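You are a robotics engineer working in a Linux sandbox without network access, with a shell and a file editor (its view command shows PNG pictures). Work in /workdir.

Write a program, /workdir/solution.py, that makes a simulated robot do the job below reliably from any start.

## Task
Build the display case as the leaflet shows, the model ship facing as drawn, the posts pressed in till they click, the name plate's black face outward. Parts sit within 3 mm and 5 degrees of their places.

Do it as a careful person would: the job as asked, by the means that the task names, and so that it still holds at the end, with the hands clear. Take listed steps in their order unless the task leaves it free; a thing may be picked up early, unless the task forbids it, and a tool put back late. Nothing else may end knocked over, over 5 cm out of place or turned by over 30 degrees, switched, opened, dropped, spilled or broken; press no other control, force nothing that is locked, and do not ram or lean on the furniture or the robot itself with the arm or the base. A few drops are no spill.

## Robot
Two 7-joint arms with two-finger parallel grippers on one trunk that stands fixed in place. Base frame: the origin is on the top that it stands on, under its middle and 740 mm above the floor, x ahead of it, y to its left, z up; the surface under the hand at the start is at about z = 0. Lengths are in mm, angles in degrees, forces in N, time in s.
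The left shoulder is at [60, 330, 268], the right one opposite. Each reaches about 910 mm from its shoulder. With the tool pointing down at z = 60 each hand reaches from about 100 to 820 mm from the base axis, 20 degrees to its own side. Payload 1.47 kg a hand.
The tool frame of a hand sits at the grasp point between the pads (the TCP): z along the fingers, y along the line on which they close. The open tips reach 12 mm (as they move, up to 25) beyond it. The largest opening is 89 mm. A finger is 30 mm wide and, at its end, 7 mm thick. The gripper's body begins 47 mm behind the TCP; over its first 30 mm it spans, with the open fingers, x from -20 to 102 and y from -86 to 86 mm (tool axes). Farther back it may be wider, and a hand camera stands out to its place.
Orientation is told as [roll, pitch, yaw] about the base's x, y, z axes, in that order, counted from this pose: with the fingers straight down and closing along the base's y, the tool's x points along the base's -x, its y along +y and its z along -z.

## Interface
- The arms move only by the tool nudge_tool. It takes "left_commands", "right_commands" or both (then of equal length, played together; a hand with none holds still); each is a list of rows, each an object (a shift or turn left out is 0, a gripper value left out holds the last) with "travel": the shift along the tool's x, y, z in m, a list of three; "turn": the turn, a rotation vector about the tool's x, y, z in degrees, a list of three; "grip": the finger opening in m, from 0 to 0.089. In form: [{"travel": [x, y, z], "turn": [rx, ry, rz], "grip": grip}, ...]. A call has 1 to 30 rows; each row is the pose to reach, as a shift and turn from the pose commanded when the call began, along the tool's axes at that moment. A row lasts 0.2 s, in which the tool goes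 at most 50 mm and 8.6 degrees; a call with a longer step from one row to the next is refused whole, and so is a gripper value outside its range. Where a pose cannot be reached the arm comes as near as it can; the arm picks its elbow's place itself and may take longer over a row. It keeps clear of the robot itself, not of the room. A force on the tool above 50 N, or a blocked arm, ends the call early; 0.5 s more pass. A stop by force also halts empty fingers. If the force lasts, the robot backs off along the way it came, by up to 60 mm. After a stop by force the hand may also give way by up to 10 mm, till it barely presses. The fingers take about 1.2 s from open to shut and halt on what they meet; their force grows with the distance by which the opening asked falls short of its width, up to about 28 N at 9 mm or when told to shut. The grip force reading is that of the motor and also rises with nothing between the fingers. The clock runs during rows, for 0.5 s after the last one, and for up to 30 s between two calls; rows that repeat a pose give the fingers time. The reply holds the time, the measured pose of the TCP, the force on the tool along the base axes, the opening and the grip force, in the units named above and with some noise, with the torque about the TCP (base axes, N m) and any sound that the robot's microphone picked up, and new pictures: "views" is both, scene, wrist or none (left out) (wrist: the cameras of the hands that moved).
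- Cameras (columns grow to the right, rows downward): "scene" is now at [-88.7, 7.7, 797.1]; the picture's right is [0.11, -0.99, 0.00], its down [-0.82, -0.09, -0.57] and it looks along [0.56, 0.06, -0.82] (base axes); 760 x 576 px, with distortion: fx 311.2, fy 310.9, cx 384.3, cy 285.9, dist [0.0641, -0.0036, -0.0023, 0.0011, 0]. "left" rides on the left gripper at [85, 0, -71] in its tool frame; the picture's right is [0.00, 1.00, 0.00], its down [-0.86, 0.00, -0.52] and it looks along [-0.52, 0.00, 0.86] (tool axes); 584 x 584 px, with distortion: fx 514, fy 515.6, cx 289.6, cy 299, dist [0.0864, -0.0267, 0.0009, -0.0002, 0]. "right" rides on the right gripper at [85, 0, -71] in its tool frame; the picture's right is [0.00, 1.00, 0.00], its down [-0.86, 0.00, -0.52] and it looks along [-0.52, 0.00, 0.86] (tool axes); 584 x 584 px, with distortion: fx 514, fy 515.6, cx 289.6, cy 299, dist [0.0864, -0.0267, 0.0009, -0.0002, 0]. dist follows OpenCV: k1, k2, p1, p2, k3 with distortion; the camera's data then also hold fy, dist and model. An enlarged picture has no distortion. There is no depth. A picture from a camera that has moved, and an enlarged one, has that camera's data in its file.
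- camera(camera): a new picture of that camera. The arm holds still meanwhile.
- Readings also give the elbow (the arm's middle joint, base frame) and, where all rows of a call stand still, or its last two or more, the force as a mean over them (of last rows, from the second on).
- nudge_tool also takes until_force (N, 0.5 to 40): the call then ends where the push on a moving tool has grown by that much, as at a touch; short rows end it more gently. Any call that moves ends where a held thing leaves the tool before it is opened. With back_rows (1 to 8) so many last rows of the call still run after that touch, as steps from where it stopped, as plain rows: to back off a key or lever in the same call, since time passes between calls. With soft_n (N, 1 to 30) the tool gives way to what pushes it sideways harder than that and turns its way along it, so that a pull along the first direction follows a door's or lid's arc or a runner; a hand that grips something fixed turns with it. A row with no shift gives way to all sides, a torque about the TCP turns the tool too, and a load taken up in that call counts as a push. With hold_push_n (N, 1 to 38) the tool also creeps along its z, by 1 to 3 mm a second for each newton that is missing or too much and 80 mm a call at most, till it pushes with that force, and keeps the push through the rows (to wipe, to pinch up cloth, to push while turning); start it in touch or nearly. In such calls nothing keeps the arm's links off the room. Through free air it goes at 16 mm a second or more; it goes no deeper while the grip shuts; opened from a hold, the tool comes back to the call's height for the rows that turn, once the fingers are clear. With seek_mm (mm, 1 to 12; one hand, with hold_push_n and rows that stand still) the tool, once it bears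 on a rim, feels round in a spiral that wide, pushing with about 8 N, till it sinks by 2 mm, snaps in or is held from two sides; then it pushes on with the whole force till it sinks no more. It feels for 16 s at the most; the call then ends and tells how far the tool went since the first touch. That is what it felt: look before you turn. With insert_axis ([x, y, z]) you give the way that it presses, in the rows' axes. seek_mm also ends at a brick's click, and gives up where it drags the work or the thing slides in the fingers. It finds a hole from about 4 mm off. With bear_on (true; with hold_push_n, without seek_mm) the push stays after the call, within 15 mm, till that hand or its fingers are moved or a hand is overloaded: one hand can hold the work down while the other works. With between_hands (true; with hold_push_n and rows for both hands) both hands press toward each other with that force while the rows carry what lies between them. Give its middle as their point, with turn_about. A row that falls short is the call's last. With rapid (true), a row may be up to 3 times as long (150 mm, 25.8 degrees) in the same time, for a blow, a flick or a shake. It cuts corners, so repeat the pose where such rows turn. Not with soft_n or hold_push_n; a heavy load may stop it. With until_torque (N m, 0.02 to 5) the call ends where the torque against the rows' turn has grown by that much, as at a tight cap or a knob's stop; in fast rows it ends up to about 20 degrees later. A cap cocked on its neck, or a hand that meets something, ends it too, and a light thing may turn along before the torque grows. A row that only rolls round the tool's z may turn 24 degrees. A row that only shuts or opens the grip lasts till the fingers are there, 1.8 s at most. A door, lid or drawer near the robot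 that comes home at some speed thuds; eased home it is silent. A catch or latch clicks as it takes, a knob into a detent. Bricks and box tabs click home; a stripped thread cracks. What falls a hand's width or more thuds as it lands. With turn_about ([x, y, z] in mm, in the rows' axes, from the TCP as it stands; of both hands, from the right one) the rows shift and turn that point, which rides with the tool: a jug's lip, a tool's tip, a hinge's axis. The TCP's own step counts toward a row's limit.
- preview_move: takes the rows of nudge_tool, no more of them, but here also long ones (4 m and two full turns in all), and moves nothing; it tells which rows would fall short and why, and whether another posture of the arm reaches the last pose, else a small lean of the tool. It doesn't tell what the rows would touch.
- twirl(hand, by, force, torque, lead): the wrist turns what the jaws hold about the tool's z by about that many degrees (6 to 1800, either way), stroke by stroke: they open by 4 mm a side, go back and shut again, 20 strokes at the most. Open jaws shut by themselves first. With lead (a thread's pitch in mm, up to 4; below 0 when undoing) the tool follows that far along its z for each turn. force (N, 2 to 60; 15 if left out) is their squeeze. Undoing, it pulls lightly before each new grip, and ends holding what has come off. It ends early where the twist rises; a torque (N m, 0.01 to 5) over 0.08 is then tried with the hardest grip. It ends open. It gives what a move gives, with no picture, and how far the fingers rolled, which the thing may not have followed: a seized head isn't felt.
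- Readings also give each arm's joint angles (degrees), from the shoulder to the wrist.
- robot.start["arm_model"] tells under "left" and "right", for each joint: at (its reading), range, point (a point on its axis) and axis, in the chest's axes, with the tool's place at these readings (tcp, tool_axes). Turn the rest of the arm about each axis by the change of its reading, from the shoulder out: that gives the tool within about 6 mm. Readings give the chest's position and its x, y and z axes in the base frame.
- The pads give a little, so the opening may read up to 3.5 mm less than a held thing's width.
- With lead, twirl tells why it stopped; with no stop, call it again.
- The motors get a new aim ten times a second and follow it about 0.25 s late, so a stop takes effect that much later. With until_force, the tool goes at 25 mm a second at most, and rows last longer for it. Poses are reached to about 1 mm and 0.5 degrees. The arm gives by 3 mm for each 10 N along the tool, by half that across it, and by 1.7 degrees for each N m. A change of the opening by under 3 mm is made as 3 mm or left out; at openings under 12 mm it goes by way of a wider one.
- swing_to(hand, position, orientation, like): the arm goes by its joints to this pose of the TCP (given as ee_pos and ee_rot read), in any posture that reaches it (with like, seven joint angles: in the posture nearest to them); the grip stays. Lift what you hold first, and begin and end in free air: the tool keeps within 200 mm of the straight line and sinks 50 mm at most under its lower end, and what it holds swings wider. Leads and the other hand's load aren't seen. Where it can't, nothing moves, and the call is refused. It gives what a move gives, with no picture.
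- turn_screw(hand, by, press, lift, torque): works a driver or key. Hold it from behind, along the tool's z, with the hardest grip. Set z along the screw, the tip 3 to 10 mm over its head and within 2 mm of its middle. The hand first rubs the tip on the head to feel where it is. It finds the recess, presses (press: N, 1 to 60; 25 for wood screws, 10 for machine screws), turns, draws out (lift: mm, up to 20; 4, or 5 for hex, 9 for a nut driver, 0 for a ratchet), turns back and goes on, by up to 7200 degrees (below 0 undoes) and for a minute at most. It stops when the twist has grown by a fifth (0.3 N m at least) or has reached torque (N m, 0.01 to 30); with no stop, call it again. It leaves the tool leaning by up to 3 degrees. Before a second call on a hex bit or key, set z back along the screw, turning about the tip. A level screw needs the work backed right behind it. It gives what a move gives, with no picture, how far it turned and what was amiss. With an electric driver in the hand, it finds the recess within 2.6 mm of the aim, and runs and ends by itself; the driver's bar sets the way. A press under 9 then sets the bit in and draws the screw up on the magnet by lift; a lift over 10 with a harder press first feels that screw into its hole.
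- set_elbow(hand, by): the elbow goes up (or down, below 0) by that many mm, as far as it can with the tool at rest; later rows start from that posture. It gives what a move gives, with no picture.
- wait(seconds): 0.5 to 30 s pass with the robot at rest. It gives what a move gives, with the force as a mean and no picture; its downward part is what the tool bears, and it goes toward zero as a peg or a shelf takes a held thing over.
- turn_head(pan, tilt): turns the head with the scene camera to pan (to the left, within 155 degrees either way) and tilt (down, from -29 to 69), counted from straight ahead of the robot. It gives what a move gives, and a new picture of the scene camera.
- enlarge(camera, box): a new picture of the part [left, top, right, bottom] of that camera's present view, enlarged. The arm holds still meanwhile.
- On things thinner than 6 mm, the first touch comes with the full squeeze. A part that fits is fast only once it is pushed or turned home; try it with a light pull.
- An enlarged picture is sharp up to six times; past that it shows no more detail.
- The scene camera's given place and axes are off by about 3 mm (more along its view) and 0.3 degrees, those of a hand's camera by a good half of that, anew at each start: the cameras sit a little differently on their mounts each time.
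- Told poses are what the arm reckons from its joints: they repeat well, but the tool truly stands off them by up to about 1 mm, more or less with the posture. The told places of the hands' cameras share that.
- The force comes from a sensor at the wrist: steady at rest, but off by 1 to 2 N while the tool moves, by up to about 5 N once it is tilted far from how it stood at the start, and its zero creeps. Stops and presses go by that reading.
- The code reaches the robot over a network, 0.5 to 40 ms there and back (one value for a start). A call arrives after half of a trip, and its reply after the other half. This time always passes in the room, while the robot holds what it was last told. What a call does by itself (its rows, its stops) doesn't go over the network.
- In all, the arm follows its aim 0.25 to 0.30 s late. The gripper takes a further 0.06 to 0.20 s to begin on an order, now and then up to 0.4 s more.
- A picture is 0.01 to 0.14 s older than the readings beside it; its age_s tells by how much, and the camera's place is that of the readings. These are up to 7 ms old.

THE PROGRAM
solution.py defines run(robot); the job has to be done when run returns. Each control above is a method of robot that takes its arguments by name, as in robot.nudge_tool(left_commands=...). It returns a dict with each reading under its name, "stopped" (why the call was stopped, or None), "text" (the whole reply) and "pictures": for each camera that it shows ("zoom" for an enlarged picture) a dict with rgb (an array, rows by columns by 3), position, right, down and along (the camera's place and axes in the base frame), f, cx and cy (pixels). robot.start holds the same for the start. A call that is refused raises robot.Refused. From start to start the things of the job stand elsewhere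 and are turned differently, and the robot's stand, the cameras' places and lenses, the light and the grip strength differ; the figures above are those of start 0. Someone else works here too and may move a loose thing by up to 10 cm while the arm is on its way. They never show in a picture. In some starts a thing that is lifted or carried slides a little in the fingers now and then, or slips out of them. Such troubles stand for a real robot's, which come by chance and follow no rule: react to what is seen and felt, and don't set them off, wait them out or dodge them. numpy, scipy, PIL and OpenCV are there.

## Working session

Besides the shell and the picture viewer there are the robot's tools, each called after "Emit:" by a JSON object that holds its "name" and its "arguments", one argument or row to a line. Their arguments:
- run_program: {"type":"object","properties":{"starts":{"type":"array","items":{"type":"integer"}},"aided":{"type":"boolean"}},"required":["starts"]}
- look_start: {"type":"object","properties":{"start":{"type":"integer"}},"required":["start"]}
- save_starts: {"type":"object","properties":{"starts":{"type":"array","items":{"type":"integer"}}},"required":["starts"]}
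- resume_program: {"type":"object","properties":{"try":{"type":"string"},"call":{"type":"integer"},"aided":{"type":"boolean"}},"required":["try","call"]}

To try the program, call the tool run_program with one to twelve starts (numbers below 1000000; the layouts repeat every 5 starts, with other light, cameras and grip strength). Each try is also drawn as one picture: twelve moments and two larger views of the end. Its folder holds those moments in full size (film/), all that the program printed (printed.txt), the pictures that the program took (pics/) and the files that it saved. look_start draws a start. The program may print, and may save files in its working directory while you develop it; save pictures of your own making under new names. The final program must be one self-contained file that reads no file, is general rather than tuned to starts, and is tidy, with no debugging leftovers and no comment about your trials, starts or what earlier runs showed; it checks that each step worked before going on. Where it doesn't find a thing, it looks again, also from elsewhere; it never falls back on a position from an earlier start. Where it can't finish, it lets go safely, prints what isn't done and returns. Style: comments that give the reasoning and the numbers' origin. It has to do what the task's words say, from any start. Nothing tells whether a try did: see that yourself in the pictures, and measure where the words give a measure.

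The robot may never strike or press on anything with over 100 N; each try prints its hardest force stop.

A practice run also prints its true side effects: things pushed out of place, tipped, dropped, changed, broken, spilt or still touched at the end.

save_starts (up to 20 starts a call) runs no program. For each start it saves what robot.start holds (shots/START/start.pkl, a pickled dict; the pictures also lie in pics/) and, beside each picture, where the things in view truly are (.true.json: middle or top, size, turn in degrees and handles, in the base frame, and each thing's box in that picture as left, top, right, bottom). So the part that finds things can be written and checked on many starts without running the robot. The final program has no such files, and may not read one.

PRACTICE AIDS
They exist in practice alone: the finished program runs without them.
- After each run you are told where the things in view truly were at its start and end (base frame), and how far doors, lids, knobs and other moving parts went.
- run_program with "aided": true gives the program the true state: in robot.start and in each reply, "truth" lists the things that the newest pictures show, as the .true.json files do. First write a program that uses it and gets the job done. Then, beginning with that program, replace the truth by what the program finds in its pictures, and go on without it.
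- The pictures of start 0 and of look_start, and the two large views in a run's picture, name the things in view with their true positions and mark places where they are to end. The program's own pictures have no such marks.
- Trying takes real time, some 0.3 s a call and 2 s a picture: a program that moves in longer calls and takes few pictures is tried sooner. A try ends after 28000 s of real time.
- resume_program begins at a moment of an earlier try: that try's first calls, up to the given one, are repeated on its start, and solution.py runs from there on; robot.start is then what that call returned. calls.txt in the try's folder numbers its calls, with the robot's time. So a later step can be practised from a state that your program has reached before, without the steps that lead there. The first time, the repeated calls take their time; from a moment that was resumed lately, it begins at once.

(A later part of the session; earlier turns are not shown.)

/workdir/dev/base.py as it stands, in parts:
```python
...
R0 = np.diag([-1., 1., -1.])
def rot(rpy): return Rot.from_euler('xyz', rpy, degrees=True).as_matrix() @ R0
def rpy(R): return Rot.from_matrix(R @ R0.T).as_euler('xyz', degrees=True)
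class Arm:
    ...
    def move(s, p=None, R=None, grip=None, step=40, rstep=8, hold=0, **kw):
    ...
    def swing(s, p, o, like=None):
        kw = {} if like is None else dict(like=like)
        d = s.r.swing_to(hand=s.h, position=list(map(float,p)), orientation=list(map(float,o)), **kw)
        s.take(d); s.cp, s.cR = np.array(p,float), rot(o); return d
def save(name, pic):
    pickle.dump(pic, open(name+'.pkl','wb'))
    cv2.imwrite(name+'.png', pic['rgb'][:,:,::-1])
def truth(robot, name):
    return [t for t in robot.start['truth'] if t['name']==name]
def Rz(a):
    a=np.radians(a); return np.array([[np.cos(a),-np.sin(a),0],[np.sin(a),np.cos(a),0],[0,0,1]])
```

Emit:
{"name": "run_program", "arguments": {
  "starts": [0],
  "aided": true
}}

```text
start 0: the program ran to its end; ended at 8 s after 9 calls; force stops 0; side effects: none; picture: runs/003_start0/film.png
truly, at the start (base frame, mm): plinth middle [438.0, 8.0, 11.0], turned 95.0 degrees; star backdrop middle [359.0, -219.0, 53.0], turned 93.0 degrees; wide pane middle [402.0, -217.0, 53.0], turned 93.0 degrees; narrow pane middle [445.0, -214.0, 53.0], turned 93.0 degrees; narrow pane middle [488.0, -212.0, 53.0], turned 93.0 degrees; name plate middle [531.0, -210.0, 20.0], turned 93.0 degrees; model ship middle [546.0, 260.0, 35.0], turned 87.0 degrees; case lid middle [438.0, 265.0, 20.0], turned 87.0 degrees; corner post middle [338.0, 199.0, 60.0], turned 87.0 degrees; corner post middle [340.0, 247.0, 60.0], turned 87.0 degrees; corner post middle [343.0, 295.0, 60.0], turned 87.0 degrees; corner post middle [346.0, 343.0, 60.0], turned 87.0 degrees; pane tray middle [444.0, -214.0, 11.0], turned 93.0 degrees; post tray middle [454.0, 264.0, 10.0], turned 87.0 degrees; display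 case leaflet middle [188.0, 60.0, 133.0], turned 90.0 degrees
truly, at the end (base frame, mm): plinth middle [438.0, 8.0, 11.0], turned 95.0 degrees; star backdrop middle [359.0, -219.0, 53.0], turned 93.0 degrees; wide pane middle [402.0, -217.0, 53.0], turned 93.0 degrees; narrow pane middle [445.0, -214.0, 53.0], turned 93.0 degrees; narrow pane middle [488.0, -212.0, 53.0], turned 93.0 degrees; name plate middle [531.0, -210.0, 20.0], turned 93.0 degrees; model ship middle [546.0, 260.0, 35.0], turned 87.0 degrees; case lid middle [438.0, 265.0, 20.0], turned 87.0 degrees; corner post middle [338.0, 199.0, 60.0], turned 87.0 degrees; corner post middle [340.0, 247.0, 60.0], turned 87.0 degrees; corner post middle [343.0, 295.0, 60.0], turned 87.0 degrees; corner post middle [346.0, 343.0, 60.0], turned 87.0 degrees; display case leaflet middle [188.0, 60.0, 133.0], turned 90.0 degrees; post tray middle [454.0, 264.0, 10.0], turned 87.0 degrees; pane tray middle [444.0, -214.0, 11.0], turned 93.0 degrees
77.0, 3.0, 90.0], 'yaw': 93.0, 'tilt': 0, 'foot_top_z': [8.0, 98.0]}, {'name': 'name plate', 'centre': [531.0, -210.0, 20.0], 'size': [60.0, 3.0, 24.0], 'yaw': 93.0, 'tilt': 0, 'foot_top_z': [8.0, 32.0]}, {'name': 'model ship', 'centre': [546.0, 260.0, 35.0], 'size': [78.0, 48.0, 60.0], 'yaw': 87.0, 'tilt': 0, 'foot_top_z': [5.0, 65.0]}, {'name': 'case lid', 'centre': [438.0, 265.0, 20.0], 'size': [146.0, 106.0, 30.0], 'yaw': 87.0, 'tilt': 0, 'foot_top_z': [5.0, 35.0]}, {'name': 'corner post', 'centre': [338.0, 199.0, 60.0], 'size': [14.0, 14.0, 104.0], 'yaw': 87.0, 'tilt': 0, 'foot_top_z': [8.0, 112.0]}, {'name': 'corner post', 'centre': [340.0, 247.0, 60.0], 'size': [14.0, 14.0, 104.0], 'yaw': 87.0, 'tilt': 0, 'foot_top_z': [8.0, 112.0]}, {'name': 'corner post',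 'centre': [343.0, 295.0, 60.0], 'size': [14.0, 14.0, 104.0], 'yaw': 87.0, 'tilt': 0, 'foot_top_z': [8.0, 112.0]}, {'name': 'corner post', 'centre': [346.0, 343.0, 60.0], 'size': [14.0, 14.0, 104.0], 'yaw': 87.0, 'tilt': 0, 'foot_top_z': [8.0, 112.0]}, {'name': 'pane tray', 'centre': [444.0, -214.0, 11.0], 'size': [200.0, 250.0, 21.0], 'yaw': 93.0, 'tilt': 0, 'foot_top_z': [0.0, 21.0]}, {'name': 'post tray', 'centre': [454.0, 264.0, 10.0], 'size': [220.0, 280.0, 20.0], 'yaw': 87.0, 'tilt': 0, 'foot_top_z': [0.0, 20.0]}, {'name': 'display case leaflet', 'centre': [188.0, 60.0, 133.0], 'size': [420.0, 193.0, 265.0], 'yaw': 90.0, 'tilt': 0, 'foot_top_z': [0.0, 265.0]}]
[[ 9.27183855e-01 -1.22464680e-16 -3.74606593e-01]
 [-1.13547274e-16 -1.00000000e+00  4.58760766e-17]
 [-3.74606593e-01  0.00000000e+00 -9.27183855e-01]] [  0. -22. 180.]
t: 7.4
left_ee_pos: [349.5, 420.0, 379.5]
left_ee_rot: [0.0, 0.0, 0.0]
left_contact_force: [-0.2, -0.1, 0.1]
left_torque: [0.0, -0.03, 0.01]
left_grip_width: 88.8
left_grip_force: 0.0
left_joint angles: [55.5, -52.8, -39.2, 119.0, -31.3, 104.3, -159.3]
left_elbow: [-31.0, 520.9, 476.9]
right_ee_pos: [477.3, 59.6, 329.5]
right_ee_rot: [0.1, -21.9, 180.0]
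right_contact_force: [0.1, 0.1, 0.0]
right_torque: [-0.02, 0.02, 0.0]
right_grip_width: 88.8
right_grip_force: 0.0
right_joint angles: [34.6, 50.0, 7.5, 25.2, 9.6, 121.6, 44.2]
right_elbow: [268.0, -178.0, 416.0]
chest position: [0.0, -0.2, 268.0]
chest axes: [[1.0, 0.0, 0.0], [0.0, 1.0, 0.0], [0.0, 0.0, 1.0]]
head pan, tilt: [6.1, 55.4]
1.99 times; it has an f, cx and cy of its own
1.99 times; it has an f, cx and cy of its own
1.97 times; it has an f, cx and cy of its own
1.97 times; it has an f, cx and cy of its own
```

```bash
cd /workdir; ls -R runs/003_start0; cat runs/003_start0/calls.txt | cut -c1-200
```

```text
runs/003_start0:
calls.txt
film
film.png
leaf.pkl
leaf.png
leaf0.pkl
leaf0.png
leaf1.pkl
leaf1.png
leaf2.pkl
leaf2.png
leaf3.pkl
leaf3.png
pics
printed.txt
scene.pkl
scene.png
solution.py

runs/003_start0/film:
00_0s.png
01_0s.png
02_7s.png
03_7s.png
04_7s.png
05_7s.png
06_8s.png
07_8s.png
08_8s.png
09_8s.png
10_8s.png
11_8s.png

runs/003_start0/pics:
000_left.json
000_left.png
000_right.json
000_right.png
000_scene.json
000_scene.png
005_right.json
005_right.png
006_zoom.json
006_zoom.png
007_zoom.json
007_zoom.png
008_zoom.json
008_zoom.png
009_zoom.json
009_zoom.png
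010_scene.json
010_scene.png
1 1.3 s nudge_tool
2 2.9 s nudge_tool
3 7.4 s swing_to
4 7.5 s camera
5 7.6 s enlarge
6 7.7 s enlarge
7 7.7 s enlarge
8 7.8 s enlarge
9 7.9 s camera
```

View /workdir/runs/003_start0/leaf.png

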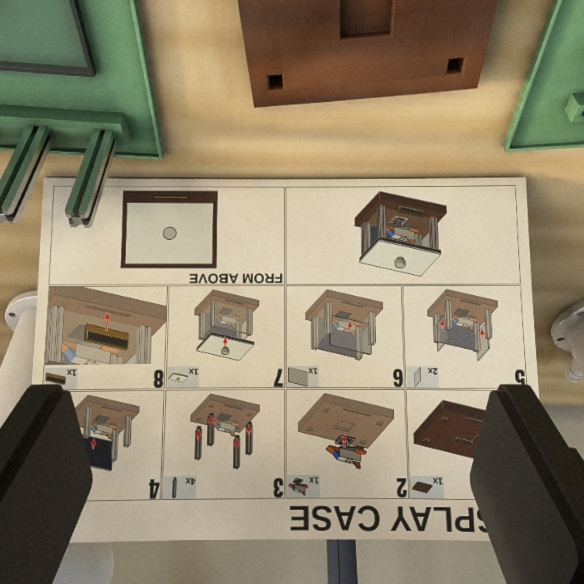

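View /workdir/runs/003_start0/film.png

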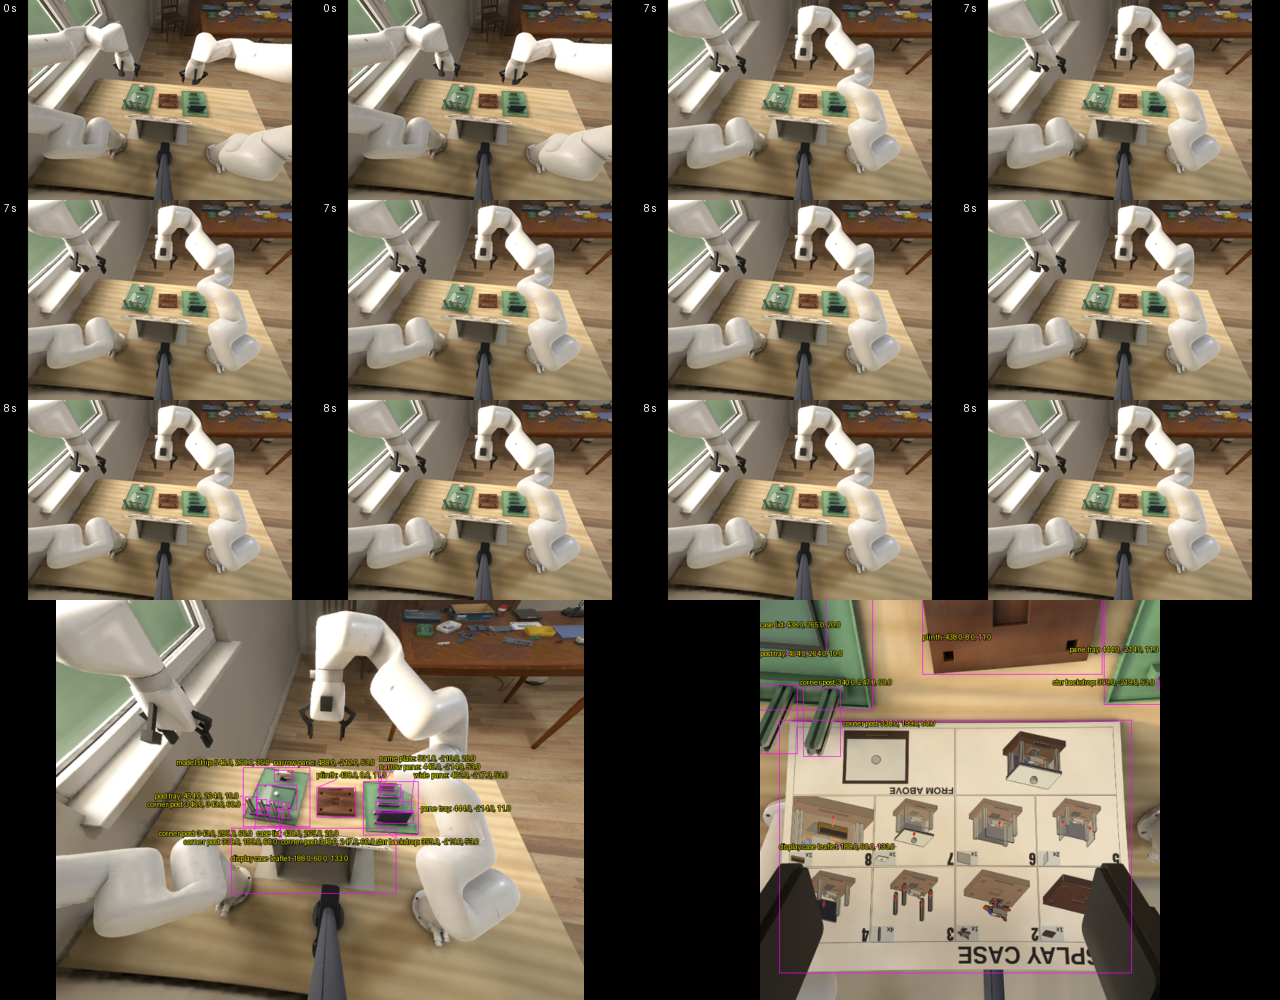

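```bash
cd /workdir; cat dev/base.py > solution.py; cat >> solution.py <<'EOF'
def proj(pic, P):
    d = np.array(P)-pic['position']; z = d@pic['along']
    return np.array([d@pic['right']/z*pic['f']+pic['cx'], d@pic['down']/z*pic['f']+pic['cy']])
def run(robot):
    L, Rr = Arm(robot,'left'), Arm(robot,'right')
    lf = truth(robot,'display case leaflet')[0]
    c = np.array(lf['centre']); a = lf['yaw']-90
    A = L if c[1]>200 else Rr
    A.move([A.p[0],A.p[1],380])
    p = c + Rz(a)@np.array([250,0,0]); p[2]=370
    R = Rz(a+180) @ Rot.from_euler('y',-33,degrees=True).as_matrix() @ R0
    if A is Rr: L.move([350,420,380])
    else: Rr.move([400,-200,350])
    d = A.swing(p, rpy(R)); print(d['text'])
    pic = robot.camera(camera=A.h)['pictures'][A.h]; save('leaf', pic)
    # sheet: bottom edge ~ +96 from centre at z=0, top z=265
    bot = c + Rz(a)@np.array([96,0,0]); bot[2]=3
    top = c + Rz(a)@np.array([-42,0,0]); top[2]=263
    side = Rz(a)@np.array([0,1.,0])
    k=0
    for v,us in [(0.74,[-150,-50,50,150]),(0.46,[-150,-50,50,150]),(0.17,[-100,100])]:
        for u in us:
            q = proj(pic, bot+(top-bot)*v+side*u); r=65
            b=[max(0,q[0]-r),max(0,q[1]-r),min(584,q[0]+r),min(584,q[1]+r)]
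            d = robot.enlarge(camera=A.h, box=[int(x) for x in b]); k+=1; save(f'leaf{k}', d['pictures']['zoom'])
EOF
```

```text
(no output)
```

Emit:
{"name": "run_program", "arguments": {
  "starts": [0,1,2,3,4],
  "aided": true
}}

```text
start 0: the program crashed; ended at 3 s after 3 calls; force stops 0; side effects: none; picture: runs/004_start0/film.png
truly, at the start (base frame, mm): plinth middle [438.0, 8.0, 11.0], turned 95.0 degrees; star backdrop middle [359.0, -219.0, 53.0], turned 93.0 degrees; wide pane middle [402.0, -217.0, 53.0], turned 93.0 degrees; narrow pane middle [445.0, -214.0, 53.0], turned 93.0 degrees; narrow pane middle [488.0, -212.0, 53.0], turned 93.0 degrees; name plate middle [531.0, -210.0, 20.0], turned 93.0 degrees; model ship middle [546.0, 260.0, 35.0], turned 87.0 degrees; case lid middle [438.0, 265.0, 20.0], turned 87.0 degrees; corner post middle [338.0, 199.0, 60.0], turned 87.0 degrees; corner post middle [340.0, 247.0, 60.0], turned 87.0 degrees; corner post middle [343.0, 295.0, 60.0], turned 87.0 degrees; corner post middle [346.0, 343.0, 60.0], turned 87.0 degrees; pane tray middle [444.0, -214.0, 11.0], turned 93.0 degrees; post tray middle [454.0, 264.0, 10.0], turned 87.0 degrees; display case leaflet middle [188.0, 60.0, 133.0], turned 90.0 degrees
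truly, at the end (base frame, mm): plinth middle [438.0, 8.0, 11.0], turned 95.0 degrees; star backdrop middle [359.0, -219.0, 53.0], turned 93.0 degrees; wide pane middle [402.0, -217.0, 53.0], turned 93.0 degrees; narrow pane middle [445.0, -214.0, 53.0], turned 93.0 degrees; narrow pane middle [488.0, -212.0, 53.0], turned 93.0 degrees; name plate middle [531.0, -210.0, 20.0], turned 93.0 degrees; model ship middle [546.0, 260.0, 35.0], turned 87.0 degrees; case lid middle [438.0, 265.0, 20.0], turned 87.0 degrees; corner post middle [338.0, 199.0, 60.0], turned 87.0 degrees; corner post middle [340.0, 247.0, 60.0], turned 87.0 degrees; corner post middle [343.0, 295.0, 60.0], turned 87.0 degrees; corner post middle [346.0, 343.0, 60.0], turned 87.0 degrees; pane tray middle [444.0, -214.0, 11.0], turned 93.0 degrees; post tray middle [454.0, 264.0, 10.0], turned 87.0 degrees; display case leaflet middle [188.0, 60.0, 133.0], turned 90.0 degrees
Traceback (most recent call last):
  File "solution.py", line 55, in run
    d = A.swing(p, rpy(R)); print(d['text'])
  File "solution.py", line 33, in swing
    d = s.r.swing_to(hand=s.h, position=list(map(float,p)), orientation=list(map(float,o)), **kw)
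Refused: it found no way there; nothing moved

start 1: the program ran to its end; ended at 8 s after 14 calls; force stops 0; side effects: none; picture: runs/004_start1/film.png
truly, at the start (base frame, mm): plinth middle [480.0, 190.0, 11.0], turned 42.0 degrees; star backdrop middle [194.0, 50.0, 53.0], turned 56.0 degrees; wide pane middle [230.0, 26.0, 53.0], turned 56.0 degrees; narrow pane middle [265.0, 2.0, 53.0], turned 56.0 degrees; narrow pane middle [301.0, -22.0, 53.0], turned 56.0 degrees; name plate middle [337.0, -46.0, 20.0], turned 56.0 degrees; model ship middle [699.0, 301.0, 35.0], turned 48.0 degrees; case lid middle [619.0, 373.0, 20.0], turned 48.0 degrees; corner post middle [499.0, 384.0, 60.0], turned 48.0 degrees; corner post middle [531.0, 420.0, 60.0], turned 48.0 degrees; corner post middle [564.0, 456.0, 60.0], turned 48.0 degrees; corner post middle [596.0, 491.0, 60.0], turned 48.0 degrees; display case leaflet middle [322.0, 489.0, 133.0], turned 55.0 degrees; pane tray middle [265.0, 2.0, 11.0], turned 56.0 degrees; post tray middle [631.0, 362.0, 10.0], turned 48.0 degrees
truly, at the end (base frame, mm): plinth middle [480.0, 190.0, 11.0], turned 42.0 degrees; star backdrop middle [194.0, 50.0, 53.0], turned 56.0 degrees; wide pane middle [230.0, 26.0, 53.0], turned 56.0 degrees; narrow pane middle [265.0, 2.0, 53.0], turned 56.0 degrees; narrow pane middle [301.0, -22.0, 53.0], turned 56.0 degrees; name plate middle [337.0, -46.0, 20.0], turned 56.0 degrees; model ship middle [699.0, 301.0, 35.0], turned 48.0 degrees; case lid middle [619.0, 373.0, 20.0], turned 48.0 degrees; corner post middle [499.0, 384.0, 60.0], turned 48.0 degrees; corner post middle [531.0, 420.0, 60.0], turned 48.0 degrees; corner post middle [564.0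, 456.0, 60.0], turned 48.0 degrees; corner post middle [596.0, 491.0, 60.0], turned 48.0 degrees; display case leaflet middle [322.0, 489.0, 133.0], turned 55.0 degrees; post tray middle [631.0, 362.0, 10.0], turned 48.0 degrees; pane tray middle [265.0, 2.0, 11.0], turned 56.0 degrees
t: 7.2
left_ee_pos: [527.3, 345.3, 370.4]
left_ee_rot: [-0.1, -33.0, 145.1]
left_contact_force: [0.3, -0.3, 0.7]
left_torque: [0.0, 0.0, -0.02]
left_grip_width: 88.8
left_grip_force: 0.1
left_joint angles: [-3.8, 27.8, 18.1, 57.8, -23.8, 125.3, -29.0]
left_elbow: [241.0, 326.2, 504.0]
right_ee_pos: [399.8, -199.7, 349.9]
right_ee_rot: [0.0, 0.0, 0.0]
right_contact_force: [0.0, -0.1, -0.1]
right_torque: [0.01, 0.0, -0.01]
right_grip_width: 88.8
right_grip_force: 0.2
right_joint angles: [17.7, -22.1, 2.6, 118.7, 1.0, 83.4, -160.0]
right_elbow: [1.0, -347.0, 558.9]
chest position: [0.0, 0.2, 268.0]
chest axes: [[1.0, 0.0, 0.0], [0.0, 1.0, 0.0], [0.0, 0.0, 1.0]]
head pan, tilt: [12.2, 57.5]

start 2: the program ran to its end; ended at 8 s after 14 calls; force stops 0; side effects: none; picture: runs/004_start2/film.png
truly, at the start (base frame, mm): plinth middle [447.0, 121.0, 11.0], turned 74.0 degrees; star backdrop middle [350.0, -102.0, 53.0], turned 91.0 degrees; wide pane middle [393.0, -102.0, 53.0], turned 91.0 degrees; narrow pane middle [436.0, -101.0, 53.0], turned 91.0 degrees; narrow pane middle [479.0, -101.0, 53.0], turned 91.0 degrees; name plate middle [522.0, -100.0, 20.0], turned 91.0 degrees; model ship middle [526.0, 363.0, 35.0], turned 89.0 degrees; case lid middle [418.0, 363.0, 20.0], turned 89.0 degrees; corner post middle [322.0, 340.0, 60.0], turned 89.0 degrees; corner post middle [323.0, 388.0, 60.0], turned 89.0 degrees; corner post middle [323.0, 435.0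, 60.0], turned 89.0 degrees; post tray middle [434.0, 362.0, 10.0], turned 89.0 degrees; pane tray middle [435.0, -101.0, 11.0], turned 91.0 degrees; display case leaflet middle [165.0, -9.0, 133.0], turned 90.0 degrees
truly, at the end (base frame, mm): plinth middle [447.0, 121.0, 11.0], turned 74.0 degrees; star backdrop middle [350.0, -102.0, 53.0], turned 91.0 degrees; wide pane middle [393.0, -102.0, 53.0], turned 91.0 degrees; narrow pane middle [436.0, -101.0, 53.0], turned 91.0 degrees; narrow pane middle [479.0, -101.0, 53.0], turned 91.0 degrees; name plate middle [522.0, -100.0, 20.0], turned 91.0 degrees; model ship middle [526.0, 363.0, 35.0], turned 89.0 degrees; case lid middle [418.0, 363.0, 20.0], turned 89.0 degrees; corner post middle [323.0, 435.0, 60.0], turned 89.0 degrees; display case leaflet middle [165.0, -9.0, 133.0], turned 90.0 degrees; pane tray middle [435.0, -101.0, 11.0], turned 91.0 degrees; post tray middle [434.0, 362.0, 10.0], turned 89.0 degrees
t: 6.8
left_ee_pos: [349.5, 420.2, 380.1]
left_ee_rot: [0.0, 0.0, 0.0]
left_contact_force: [0.1, 0.1, -0.1]
left_torque: [-0.02, 0.02, 0.0]
left_grip_width: 88.8
left_grip_force: 0.1
left_joint angles: [81.6, 58.2, -139.6, 118.0, 35.7, 109.0, 118.8]
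left_elbow: [127.0, 109.2, 456.0]
right_ee_pos: [415.2, -9.0, 370.3]
right_ee_rot: [0.1, -33.1, 179.7]
right_contact_force: [0.6, -0.6, -0.8]
right_torque: [0.08, 0.14, -0.05]
right_grip_width: 88.8
right_grip_force: 0.1
right_joint angles: [40.6, 28.6, -14.6, 56.5, 25.3, 124.0, 35.1]
right_elbow: [209.0, -219.9, 501.1]
chest position: [-0.0, 0.1, 268.1]
chest axes: [[1.0, 0.0, 0.0], [0.0, 1.0, 0.0], [0.0, 0.0, 1.0]]
head pan, tilt: [23.5, 47.0]

start 3: the program crashed; ended at 3 s after 3 calls; force stops 0; side effects: none; picture: runs/004_start3/film.png
truly, at the start (base frame, mm): plinth middle [408.0, 36.0, 11.0], turned 96.0 degrees; star backdrop middle [361.0, -203.0, 53.0], turned 88.0 degrees; wide pane middle [404.0, -205.0, 53.0], turned 88.0 degrees; narrow pane middle [447.0, -207.0, 53.0], turned 88.0 degrees; narrow pane middle [490.0, -209.0, 53.0], turned 88.0 degrees; name plate middle [533.0, -210.0, 20.0], turned 88.0 degrees; model ship middle [546.0, 263.0, 35.0], turned 89.0 degrees; case lid middle [438.0, 263.0, 20.0], turned 89.0 degrees; corner post middle [341.0, 192.0, 60.0], turned 89.0 degrees; corner post middle [341.0, 240.0, 60.0], turned 89.0 degrees; corner post middle [342.0, 288.0, 60.0], turned 89.0 degrees; corner post middle [342.0, 336.0, 60.0], turned 89.0 degrees; post tray middle [454.0, 263.0, 10.0], turned 89.0 degrees; pane tray middle [446.0, -207.0, 11.0], turned 88.0 degrees; display case leaflet middle [178.0, 38.0, 133.0], turned 95.0 degrees
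truly, at the end (base frame, mm): plinth middle [408.0, 36.0, 11.0], turned 96.0 degrees; star backdrop middle [361.0, -203.0, 53.0], turned 88.0 degrees; wide pane middle [404.0, -205.0, 53.0], turned 88.0 degrees; narrow pane middle [447.0, -207.0, 53.0], turned 88.0 degrees; narrow pane middle [490.0, -209.0, 53.0], turned 88.0 degrees; name plate middle [533.0, -210.0, 20.0], turned 88.0 degrees; model ship middle [546.0, 263.0, 35.0], turned 89.0 degrees; case lid middle [438.0, 263.0, 20.0], turned 89.0 degrees; corner post middle [341.0, 192.0, 60.0], turned 89.0 degrees; corner post middle [341.0, 240.0, 60.0], turned 89.0 degrees; corner post middle [342.0, 288.0, 60.0], turned 89.0 degrees; corner post middle [342.0, 336.0, 60.0], turned 89.0 degrees; pane tray middle [446.0, -207.0, 11.0], turned 88.0 degrees; post tray middle [454.0, 263.0, 10.0], turned 89.0 degrees
Traceback (most recent call last):
  File "solution.py", line 55, in run
    d = A.swing(p, rpy(R)); print(d['text'])
  File "solution.py", line 33, in swing
    d = s.r.swing_to(hand=s.h, position=list(map(float,p)), orientation=list(map(float,o)), **kw)
Refused: it found no way there; nothing moved

start 4: the program ran to its end; ended at 8 s after 14 calls; force stops 0; side effects: none; picture: runs/004_start4/film.png
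truly, at the start (base frame, mm): plinth middle [395.0, -6.0, 11.0], turned 93.0 degrees; star backdrop middle [359.0, -216.0, 53.0], turned 86.0 degrees; wide pane middle [401.0, -219.0, 53.0], turned 86.0 degrees; narrow pane middle [444.0, -222.0, 53.0], turned 86.0 degrees; narrow pane middle [487.0, -225.0, 53.0], turned 86.0 degrees; name plate middle [530.0, -228.0, 20.0], turned 86.0 degrees; model ship middle [520.0, 249.0, 35.0], turned 85.0 degrees; case lid middle [412.0, 257.0, 20.0], turned 85.0 degrees; corner post middle [311.0, 193.0, 60.0], turned 85.0 degrees; corner post middle [315.0, 241.0, 60.0], turned 85.0 degrees; corner post middle [319.0, 289.0, 60.0], turned 85.0 degrees; corner post middle [322.0, 337.0, 60.0], turned 85.0 degrees; post tray middle [428.0, 256.0, 10.0], turned 85.0 degrees; pane tray middle [443.0, -222.0, 11.0], turned 86.0 degrees; display case leaflet middle [164.0, -40.0, 133.0], turned 90.0 degrees
truly, at the end (base frame, mm): plinth middle [395.0, -6.0, 11.0], turned 93.0 degrees; star backdrop middle [359.0, -216.0, 53.0], turned 86.0 degrees; wide pane middle [401.0, -219.0, 53.0], turned 86.0 degrees; narrow pane middle [444.0, -222.0, 53.0], turned 86.0 degrees; narrow pane middle [487.0, -225.0, 53.0], turned 86.0 degrees; name plate middle [530.0, -228.0, 20.0], turned 86.0 degrees; model ship middle [520.0, 249.0, 35.0], turned 85.0 degrees; case lid middle [412.0, 257.0, 20.0], turned 85.0 degrees; corner post middle [311.0, 193.0, 60.0], turned 85.0 degrees; corner post middle [315.0, 241.0, 60.0], turned 85.0 degrees; corner post middle [319.0, 289.0, 60.0], turned 85.0 degrees; corner post middle [322.0, 337.0, 60.0], turned 85.0 degrees; display case leaflet middle [164.0, -40.0, 133.0], turned 90.0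 degrees; pane tray middle [443.0, -222.0, 11.0], turned 86.0 degrees; post tray middle [428.0, 256.0, 10.0], turned 85.0 degrees
t: 7.0
left_ee_pos: [349.6, 419.9, 379.5]
left_ee_rot: [0.0, 0.0, 0.0]
left_contact_force: [-0.1, 0.0, 0.0]
left_torque: [0.01, -0.02, 0.0]
left_grip_width: 88.8
left_grip_force: 0.1
left_joint angles: [58.3, -54.6, -39.7, 118.7, -32.8, 105.8, -157.3]
left_elbow: [-24.0, 531.1, 470.9]
right_ee_pos: [413.7, -39.5, 369.8]
right_ee_rot: [0.0, -33.0, 180.0]
right_contact_force: [-0.1, 0.1, 0.0]
right_torque: [-0.02, -0.02, 0.01]
right_grip_width: 88.8
right_grip_force: 0.1
right_joint angles: [43.1, 24.0, -20.0, 63.9, 24.0, 122.8, 30.3]
right_elbow: [191.9, -231.1, 515.9]
chest position: [0.1, -0.0, 267.9]
chest axes: [[1.0, 0.0, 0.0], [0.0, 1.0, 0.0], [0.0, 0.0, 1.0]]
head pan, tilt: [4.1, 51.3]
```

```bash
cd /workdir; cat > dev/mont.py <<'EOF'
import sys,cv2,numpy as np
def mont(files,out,cols,size=None,flip=False):
    ims=[cv2.imread(f) if isinstance(f,str) else f for f in files]
    if flip: ims=[i[::-1,::-1] for i in ims]
    if size is None: size=(ims[0].shape[1],ims[0].shape[0])
    ims=[cv2.resize(i,size,interpolation=cv2.INTER_AREA if i.shape[1]>size[0] else cv2.INTER_CUBIC) for i in ims]
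    while len(ims)%cols: ims.append(np.zeros_like(ims[0]))
    cv2.imwrite(out,np.vstack([np.hstack(ims[i:i+cols]) for i in range(0,len(ims),cols)]))
if __name__=='__main__':
    out,cols,sz=sys.argv[1],int(sys.argv[2]),sys.argv[3]
    flip=sz.endswith('f'); sz=sz.rstrip('f')
    size=None if sz=='0' else tuple(int(x) for x in sz.split('x')) if 'x' in sz else (int(sz),int(sz))
    mont(sys.argv[4:],out,cols,size,flip)
EOF
d=runs/004_start4; python3 dev/mont.py /tmp/a.png 3 520f $d/leaf{2,3,4,5,6,7,8,9,10}.png; python3 dev/mont.py /tmp/b.png 3 520f runs/004_start{1,2,4}/leaf2.png runs/004_start{1,2,4}/leaf.png
```

```text
(no output)
```

View /tmp/a.png

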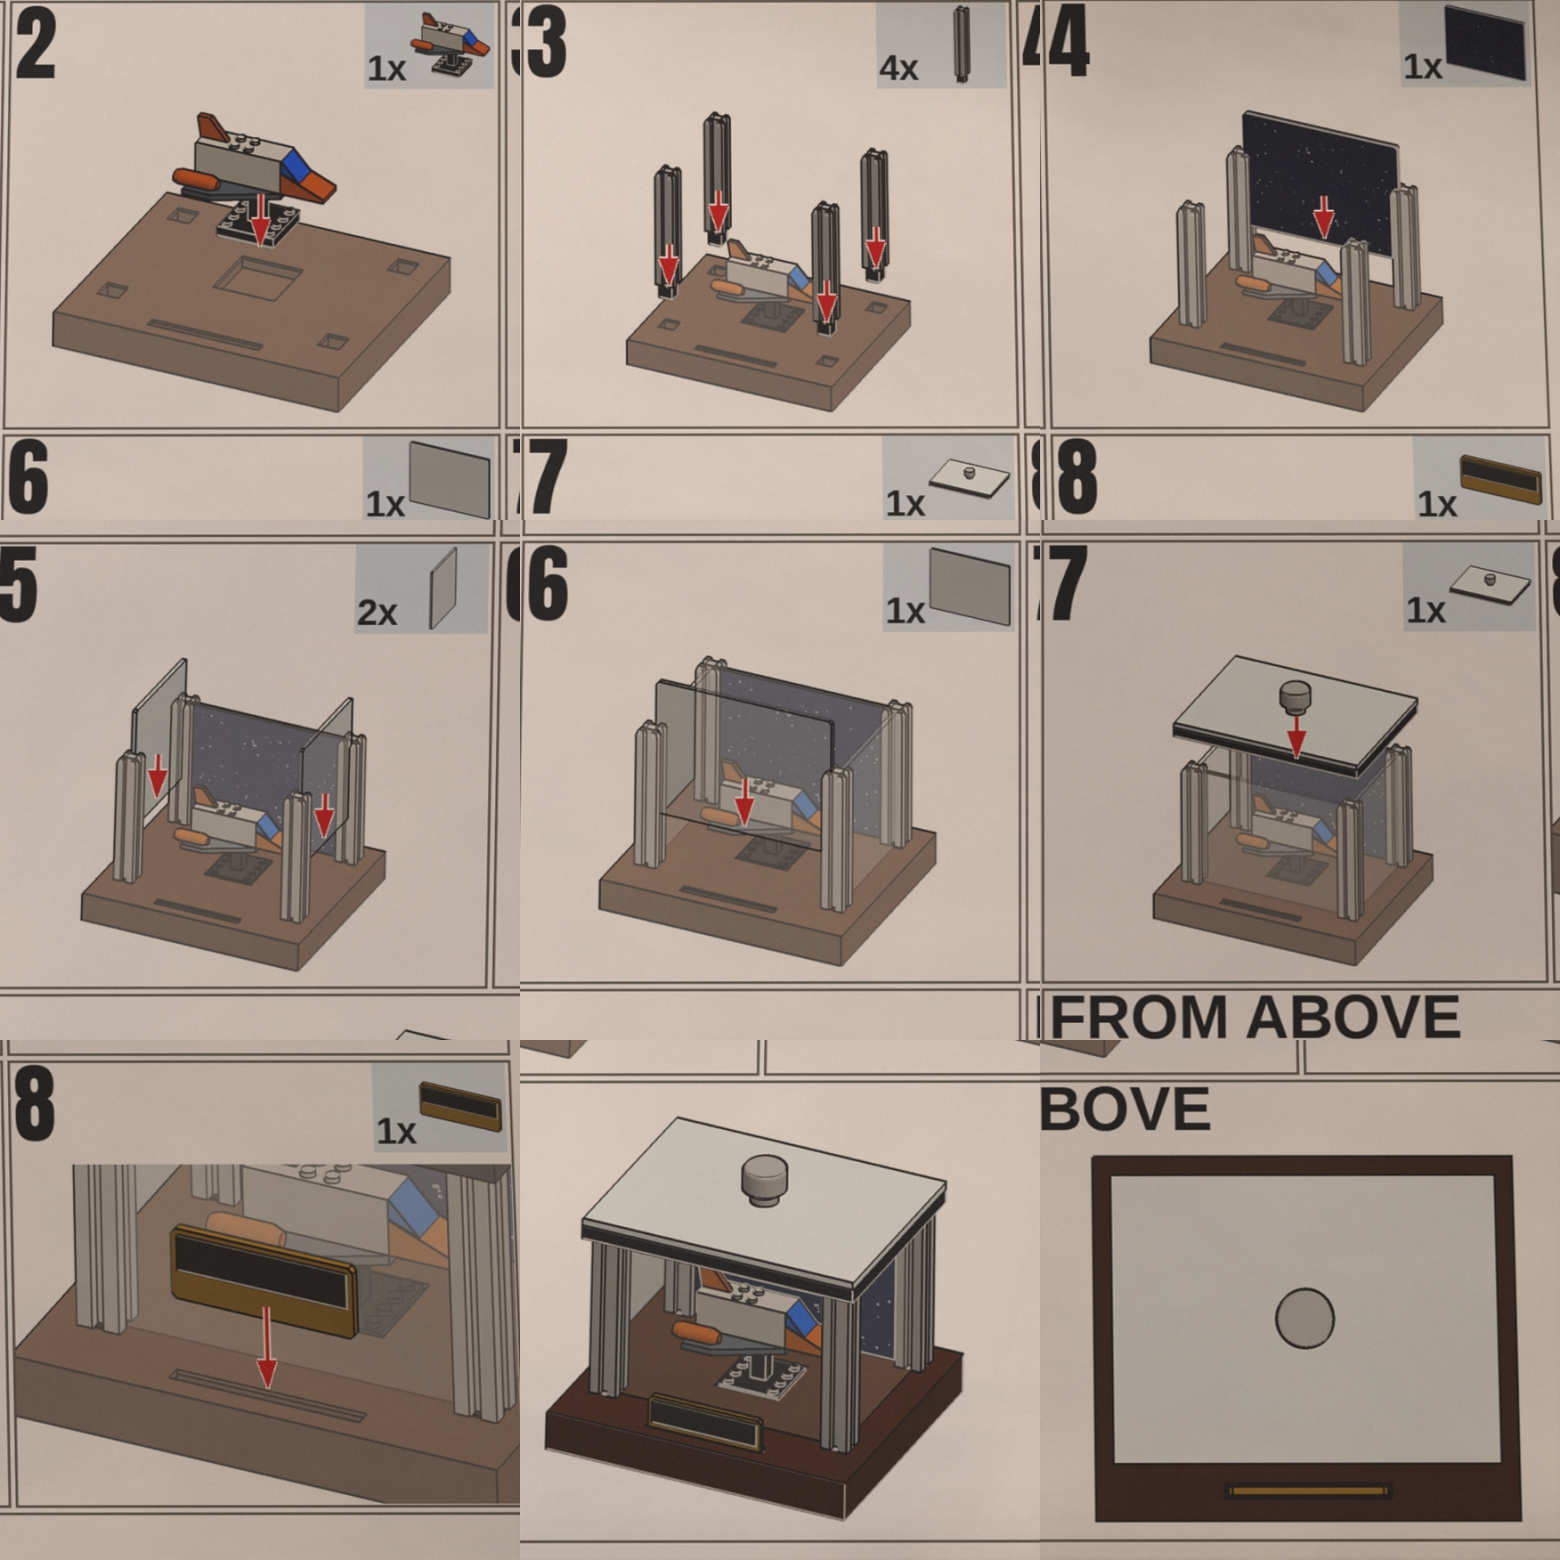

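View /tmp/b.png

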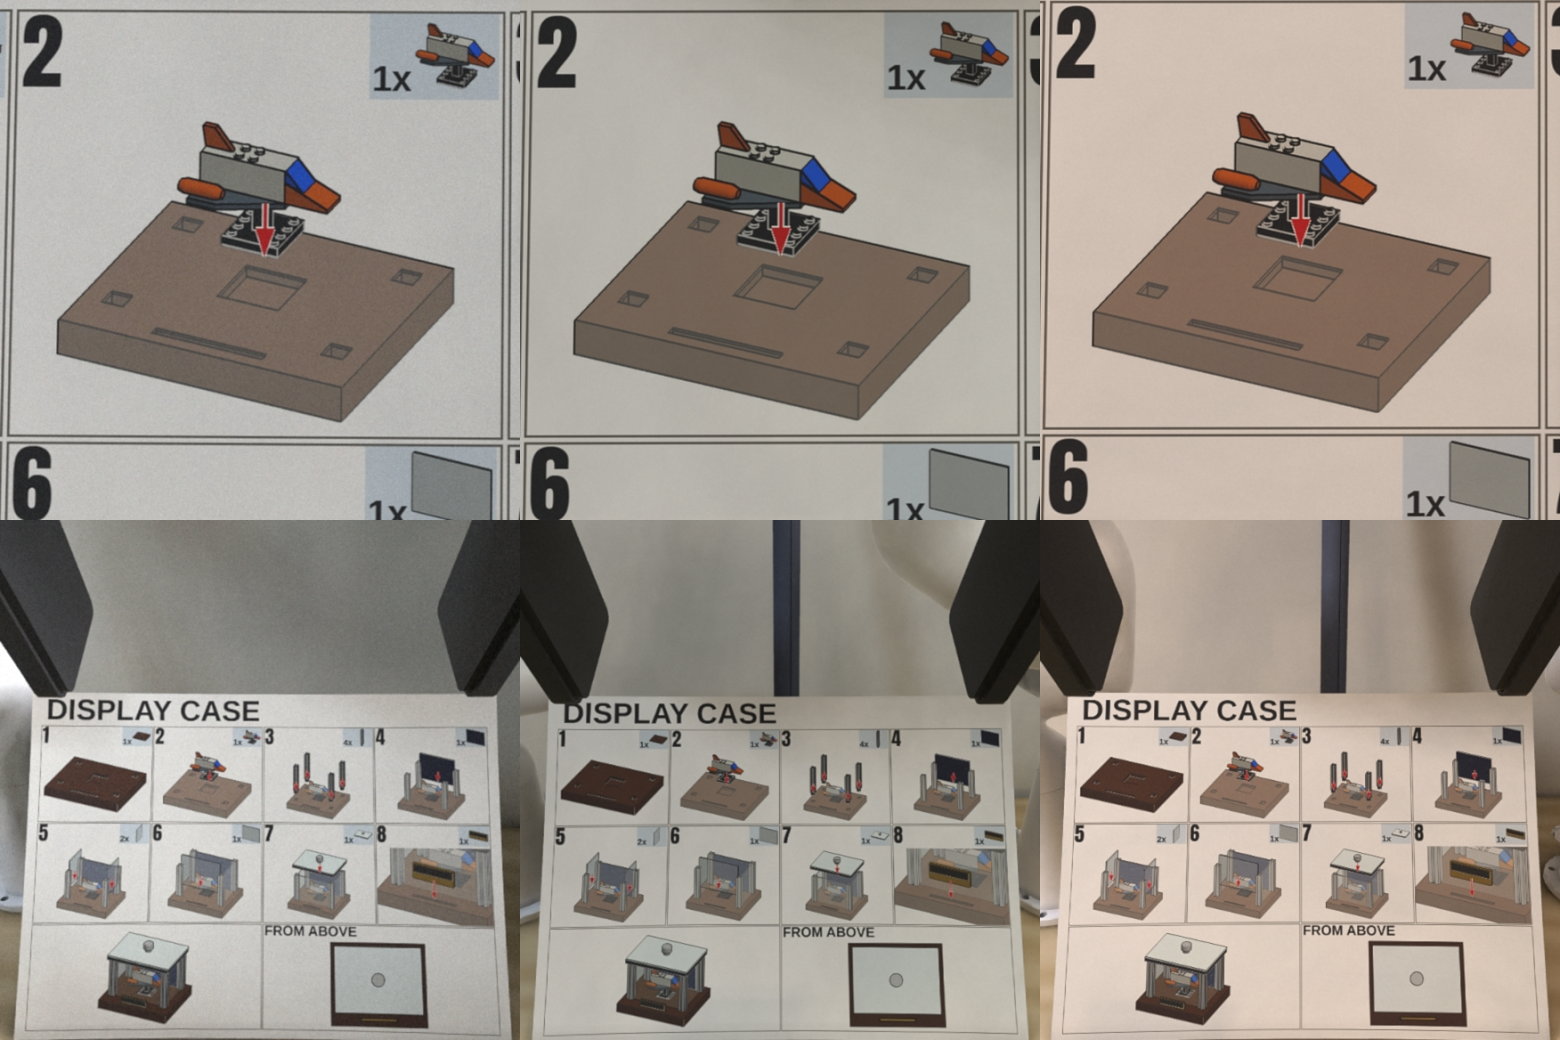

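```bash
cd /workdir; cat >> dev/base.py <<'EOF'
def proj(pic, P):
    d = np.array(P)-pic['position']; z = d@pic['along']
    return np.array([d@pic['right']/z*pic['f']+pic['cx'], d@pic['down']/z*pic['f']+pic['cy']])
CAM=np.array([85,0,-71.]); ALONG=np.array([-0.5166,0,0.8562])
def Ry(a): return Rot.from_euler('y',a,degrees=True).as_matrix()
def view(A, target, dist, yaw=0, off=0):
    """camera looks at target from dist; off = angle from vertical (positive: looking forward)"""
    R = Rz(yaw) @ Ry(31.1-off) @ R0
    cam = np.array(target,float) - R@ALONG*dist
    return cam - R@CAM, R
def zoomat(robot, A, pic, P, r, name):
    q = proj(pic,P); b=[max(0,q[0]-r),max(0,q[1]-r),min(584,q[0]+r),min(584,q[1]+r)]
    z = robot.enlarge(camera=A.h, box=[int(x) for x in b])['pictures']['zoom']; save(name, z); return z
def shot(robot,A,name):
    pic = robot.camera(camera=A.h)['pictures'][A.h]; save(name, pic); return pic
EOF
cat dev/base.py > solution.py; cat >> solution.py <<'EOF'
def run(robot):
    L, Rr = Arm(robot,'left'), Arm(robot,'right')
    pl = truth(robot,'plinth')[0]; c=np.array(pl['centre']); c[2]=22
    L.move([400,330,300])
    Rr.move(*view(Rr,c,230,5,0)); pic=shot(robot,Rr,'plinth')
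    T=Rz(pl['yaw'])
    zoomat(robot,Rr,pic,c+T@[62,49,0],50,'hole')
    zoomat(robot,Rr,pic,c+T@[0,7,0],60,'recess')
    zoomat(robot,Rr,pic,c+T@[0,-56,0],90,'slot')
    Rr.move(*view(Rr,c,260,5,31)); pic=shot(robot,Rr,'plinth2')
    zoomat(robot,Rr,pic,c+T@[62,49,0],50,'hole2')
    zoomat(robot,Rr,pic,c+T@[0,7,0],60,'recess2')
    Rr.move([430,-100,250],rot([0,0,0]))
    c=np.array(truth(robot,'pane tray')[0]['centre'])
    Rr.move(*view(Rr,c,340,3,0)); pic=shot(robot,Rr,'ptray')
    Rr.move(*view(Rr,c+[20,0,0],300,3,31)); pic=shot(robot,Rr,'ptray2')
    zoomat(robot,Rr,pic,truth(robot,'name plate')[0]['centre'],70,'plate')
    Rr.move(*view(Rr,c+[0,0,30],340,90,40)); pic=shot(robot,Rr,'ptray3')
    zoomat(robot,Rr,pic,truth(robot,'name plate')[0]['centre'],70,'plate3')
    Rr.move(*view(Rr,c+[60,0,30],260,180,35)); pic=shot(robot,Rr,'ptray4')
    zoomat(robot,Rr,pic,truth(robot,'name plate')[0]['centre'],80,'plate4')
    c=np.array(truth(robot,'post tray')[0]['centre'])
    L.move(*view(L,c,360,-3,0)); pic=shot(robot,L,'qtray')
    P=np.array(truth(robot,'corner post')[1]['centre']); 
    L.move(*view(L,P+[0,0,52],180,-3,0)); pic=shot(robot,L,'post')
    zoomat(robot,L,pic,P+[0,0,52],50,'post_top')
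    S=np.array(truth(robot,'model ship')[0]['centre']); 
    L.move(*view(L,S,220,-3,0)); pic=shot(robot,L,'ship')
    zoomat(robot,L,pic,S,120,'shipz')
    L.move(*view(L,S,220,-3,50)); pic=shot(robot,L,'ship2')
    zoomat(robot,L,pic,S,120,'ship2z')
    zoomat(robot,L,pic,truth(robot,'case lid')[0]['centre'],150,'lidz')
    L.move([450,300,280],rot([0,0,0]))
    p,R=view(L,P,280,-170,45); L.move(p,R); pic=shot(robot,L,'post2')
    zoomat(robot,L,pic,P-[0,0,40],60,'post2z')
    print(L.d['text'])
EOF
```

```text
(no output)
```

Emit:
{"name": "run_program", "arguments": {
  "starts": [0],
  "aided": true
}}

```text
start 0: the program ran to its end; ended at 27 s after 38 calls; force stops 0; side effects: none; picture: runs/005_start0/film.png
truly, at the start (base frame, mm): plinth middle [438.0, 8.0, 11.0], turned 95.0 degrees; star backdrop middle [359.0, -219.0, 53.0], turned 93.0 degrees; wide pane middle [402.0, -217.0, 53.0], turned 93.0 degrees; narrow pane middle [445.0, -214.0, 53.0], turned 93.0 degrees; narrow pane middle [488.0, -212.0, 53.0], turned 93.0 degrees; name plate middle [531.0, -210.0, 20.0], turned 93.0 degrees; model ship middle [546.0, 260.0, 35.0], turned 87.0 degrees; case lid middle [438.0, 265.0, 20.0], turned 87.0 degrees; corner post middle [338.0, 199.0, 60.0], turned 87.0 degrees; corner post middle [340.0, 247.0, 60.0], turned 87.0 degrees; corner post middle [343.0, 295.0, 60.0], turned 87.0 degrees; corner post middle [346.0, 343.0, 60.0], turned 87.0 degrees; pane tray middle [444.0, -214.0, 11.0], turned 93.0 degrees; post tray middle [454.0, 264.0, 10.0], turned 87.0 degrees; display case leaflet middle [188.0, 60.0, 133.0], turned 90.0 degrees
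truly, at the end (base frame, mm): plinth middle [438.0, 8.0, 11.0], turned 95.0 degrees; star backdrop middle [359.0, -219.0, 53.0], turned 93.0 degrees; wide pane middle [402.0, -217.0, 53.0], turned 93.0 degrees; narrow pane middle [445.0, -214.0, 53.0], turned 93.0 degrees; narrow pane middle [488.0, -212.0, 53.0], turned 93.0 degrees; name plate middle [531.0, -210.0, 20.0], turned 93.0 degrees; model ship middle [546.0, 260.0, 35.0], turned 87.0 degrees; case lid middle [438.0, 265.0, 20.0], turned 87.0 degrees; corner post middle [338.0, 199.0, 60.0], turned 87.0 degrees; corner post middle [340.0, 247.0, 60.0], turned 87.0 degrees; corner post middle [343.0, 295.0, 60.0], turned 87.0 degrees; corner post middle [346.0, 343.0, 60.0], turned 87.0 degrees; pane tray middle [444.0, -214.0, 11.0], turned 93.0 degrees; post tray middle [454.0, 264.0, 10.0], turned 87.0 degrees; display case leaflet middle [188.0, 60.0, 133.0], turned 90.0 degrees
t: 26.4
left_ee_pos: [443.8, 284.8, 251.5]
left_ee_rot: [-6.2, -5.1, -69.0]
left_contact_force: [0.1, 0.1, 0.0]
left_torque: [-0.03, 0.02, 0.0]
left_grip_width: 88.8
left_grip_force: 0.1
left_joint angles: [141.8, -115.8, -28.9, 117.4, -79.7, 149.2, -175.6]
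left_elbow: [298.8, 486.1, 182.1]
left hand out of reach, approached as far as the arm can: row 10 (row 10: joint 2, 7 at its end (1 is at the shoulder); short by 4.0 mm and 8.0 degrees)
right_ee_pos: [428.8, -300.3, 230.4]
right_ee_rot: [1.5, -6.3, 64.0]
right_contact_force: [0.0, -0.1, 0.0]
right_torque: [0.02, 0.0, 0.0]
right_grip_width: 88.8
right_grip_force: 0.0
right_joint angles: [125.9, -115.4, -38.8, 128.3, -78.3, 138.6, -175.6]
right_elbow: [252.1, -539.0, 178.9]
left joints allow a turn about the tool's z of: [0.0, -360.0]
chest position: [0.0, -0.2, 268.0]
chest axes: [[1.0, 0.0, 0.0], [0.0, 1.0, 0.0], [0.0, 0.0, 1.0]]
head pan, tilt: [6.1, 55.4]
```

```bash
cd /workdir; d=runs/005_start0; python3 dev/mont.py /tmp/a.png 3 520 $d/{plinth,hole,recess,slot,plinth2,hole2,ptray,ptray2,plate}.png; python3 dev/mont.py /tmp/b.png 3 520 $d/{qtray,post,post_top,shipz,ship2z,lidz,ptray3,plate3,post2}.png
```

```text
(no output)
```

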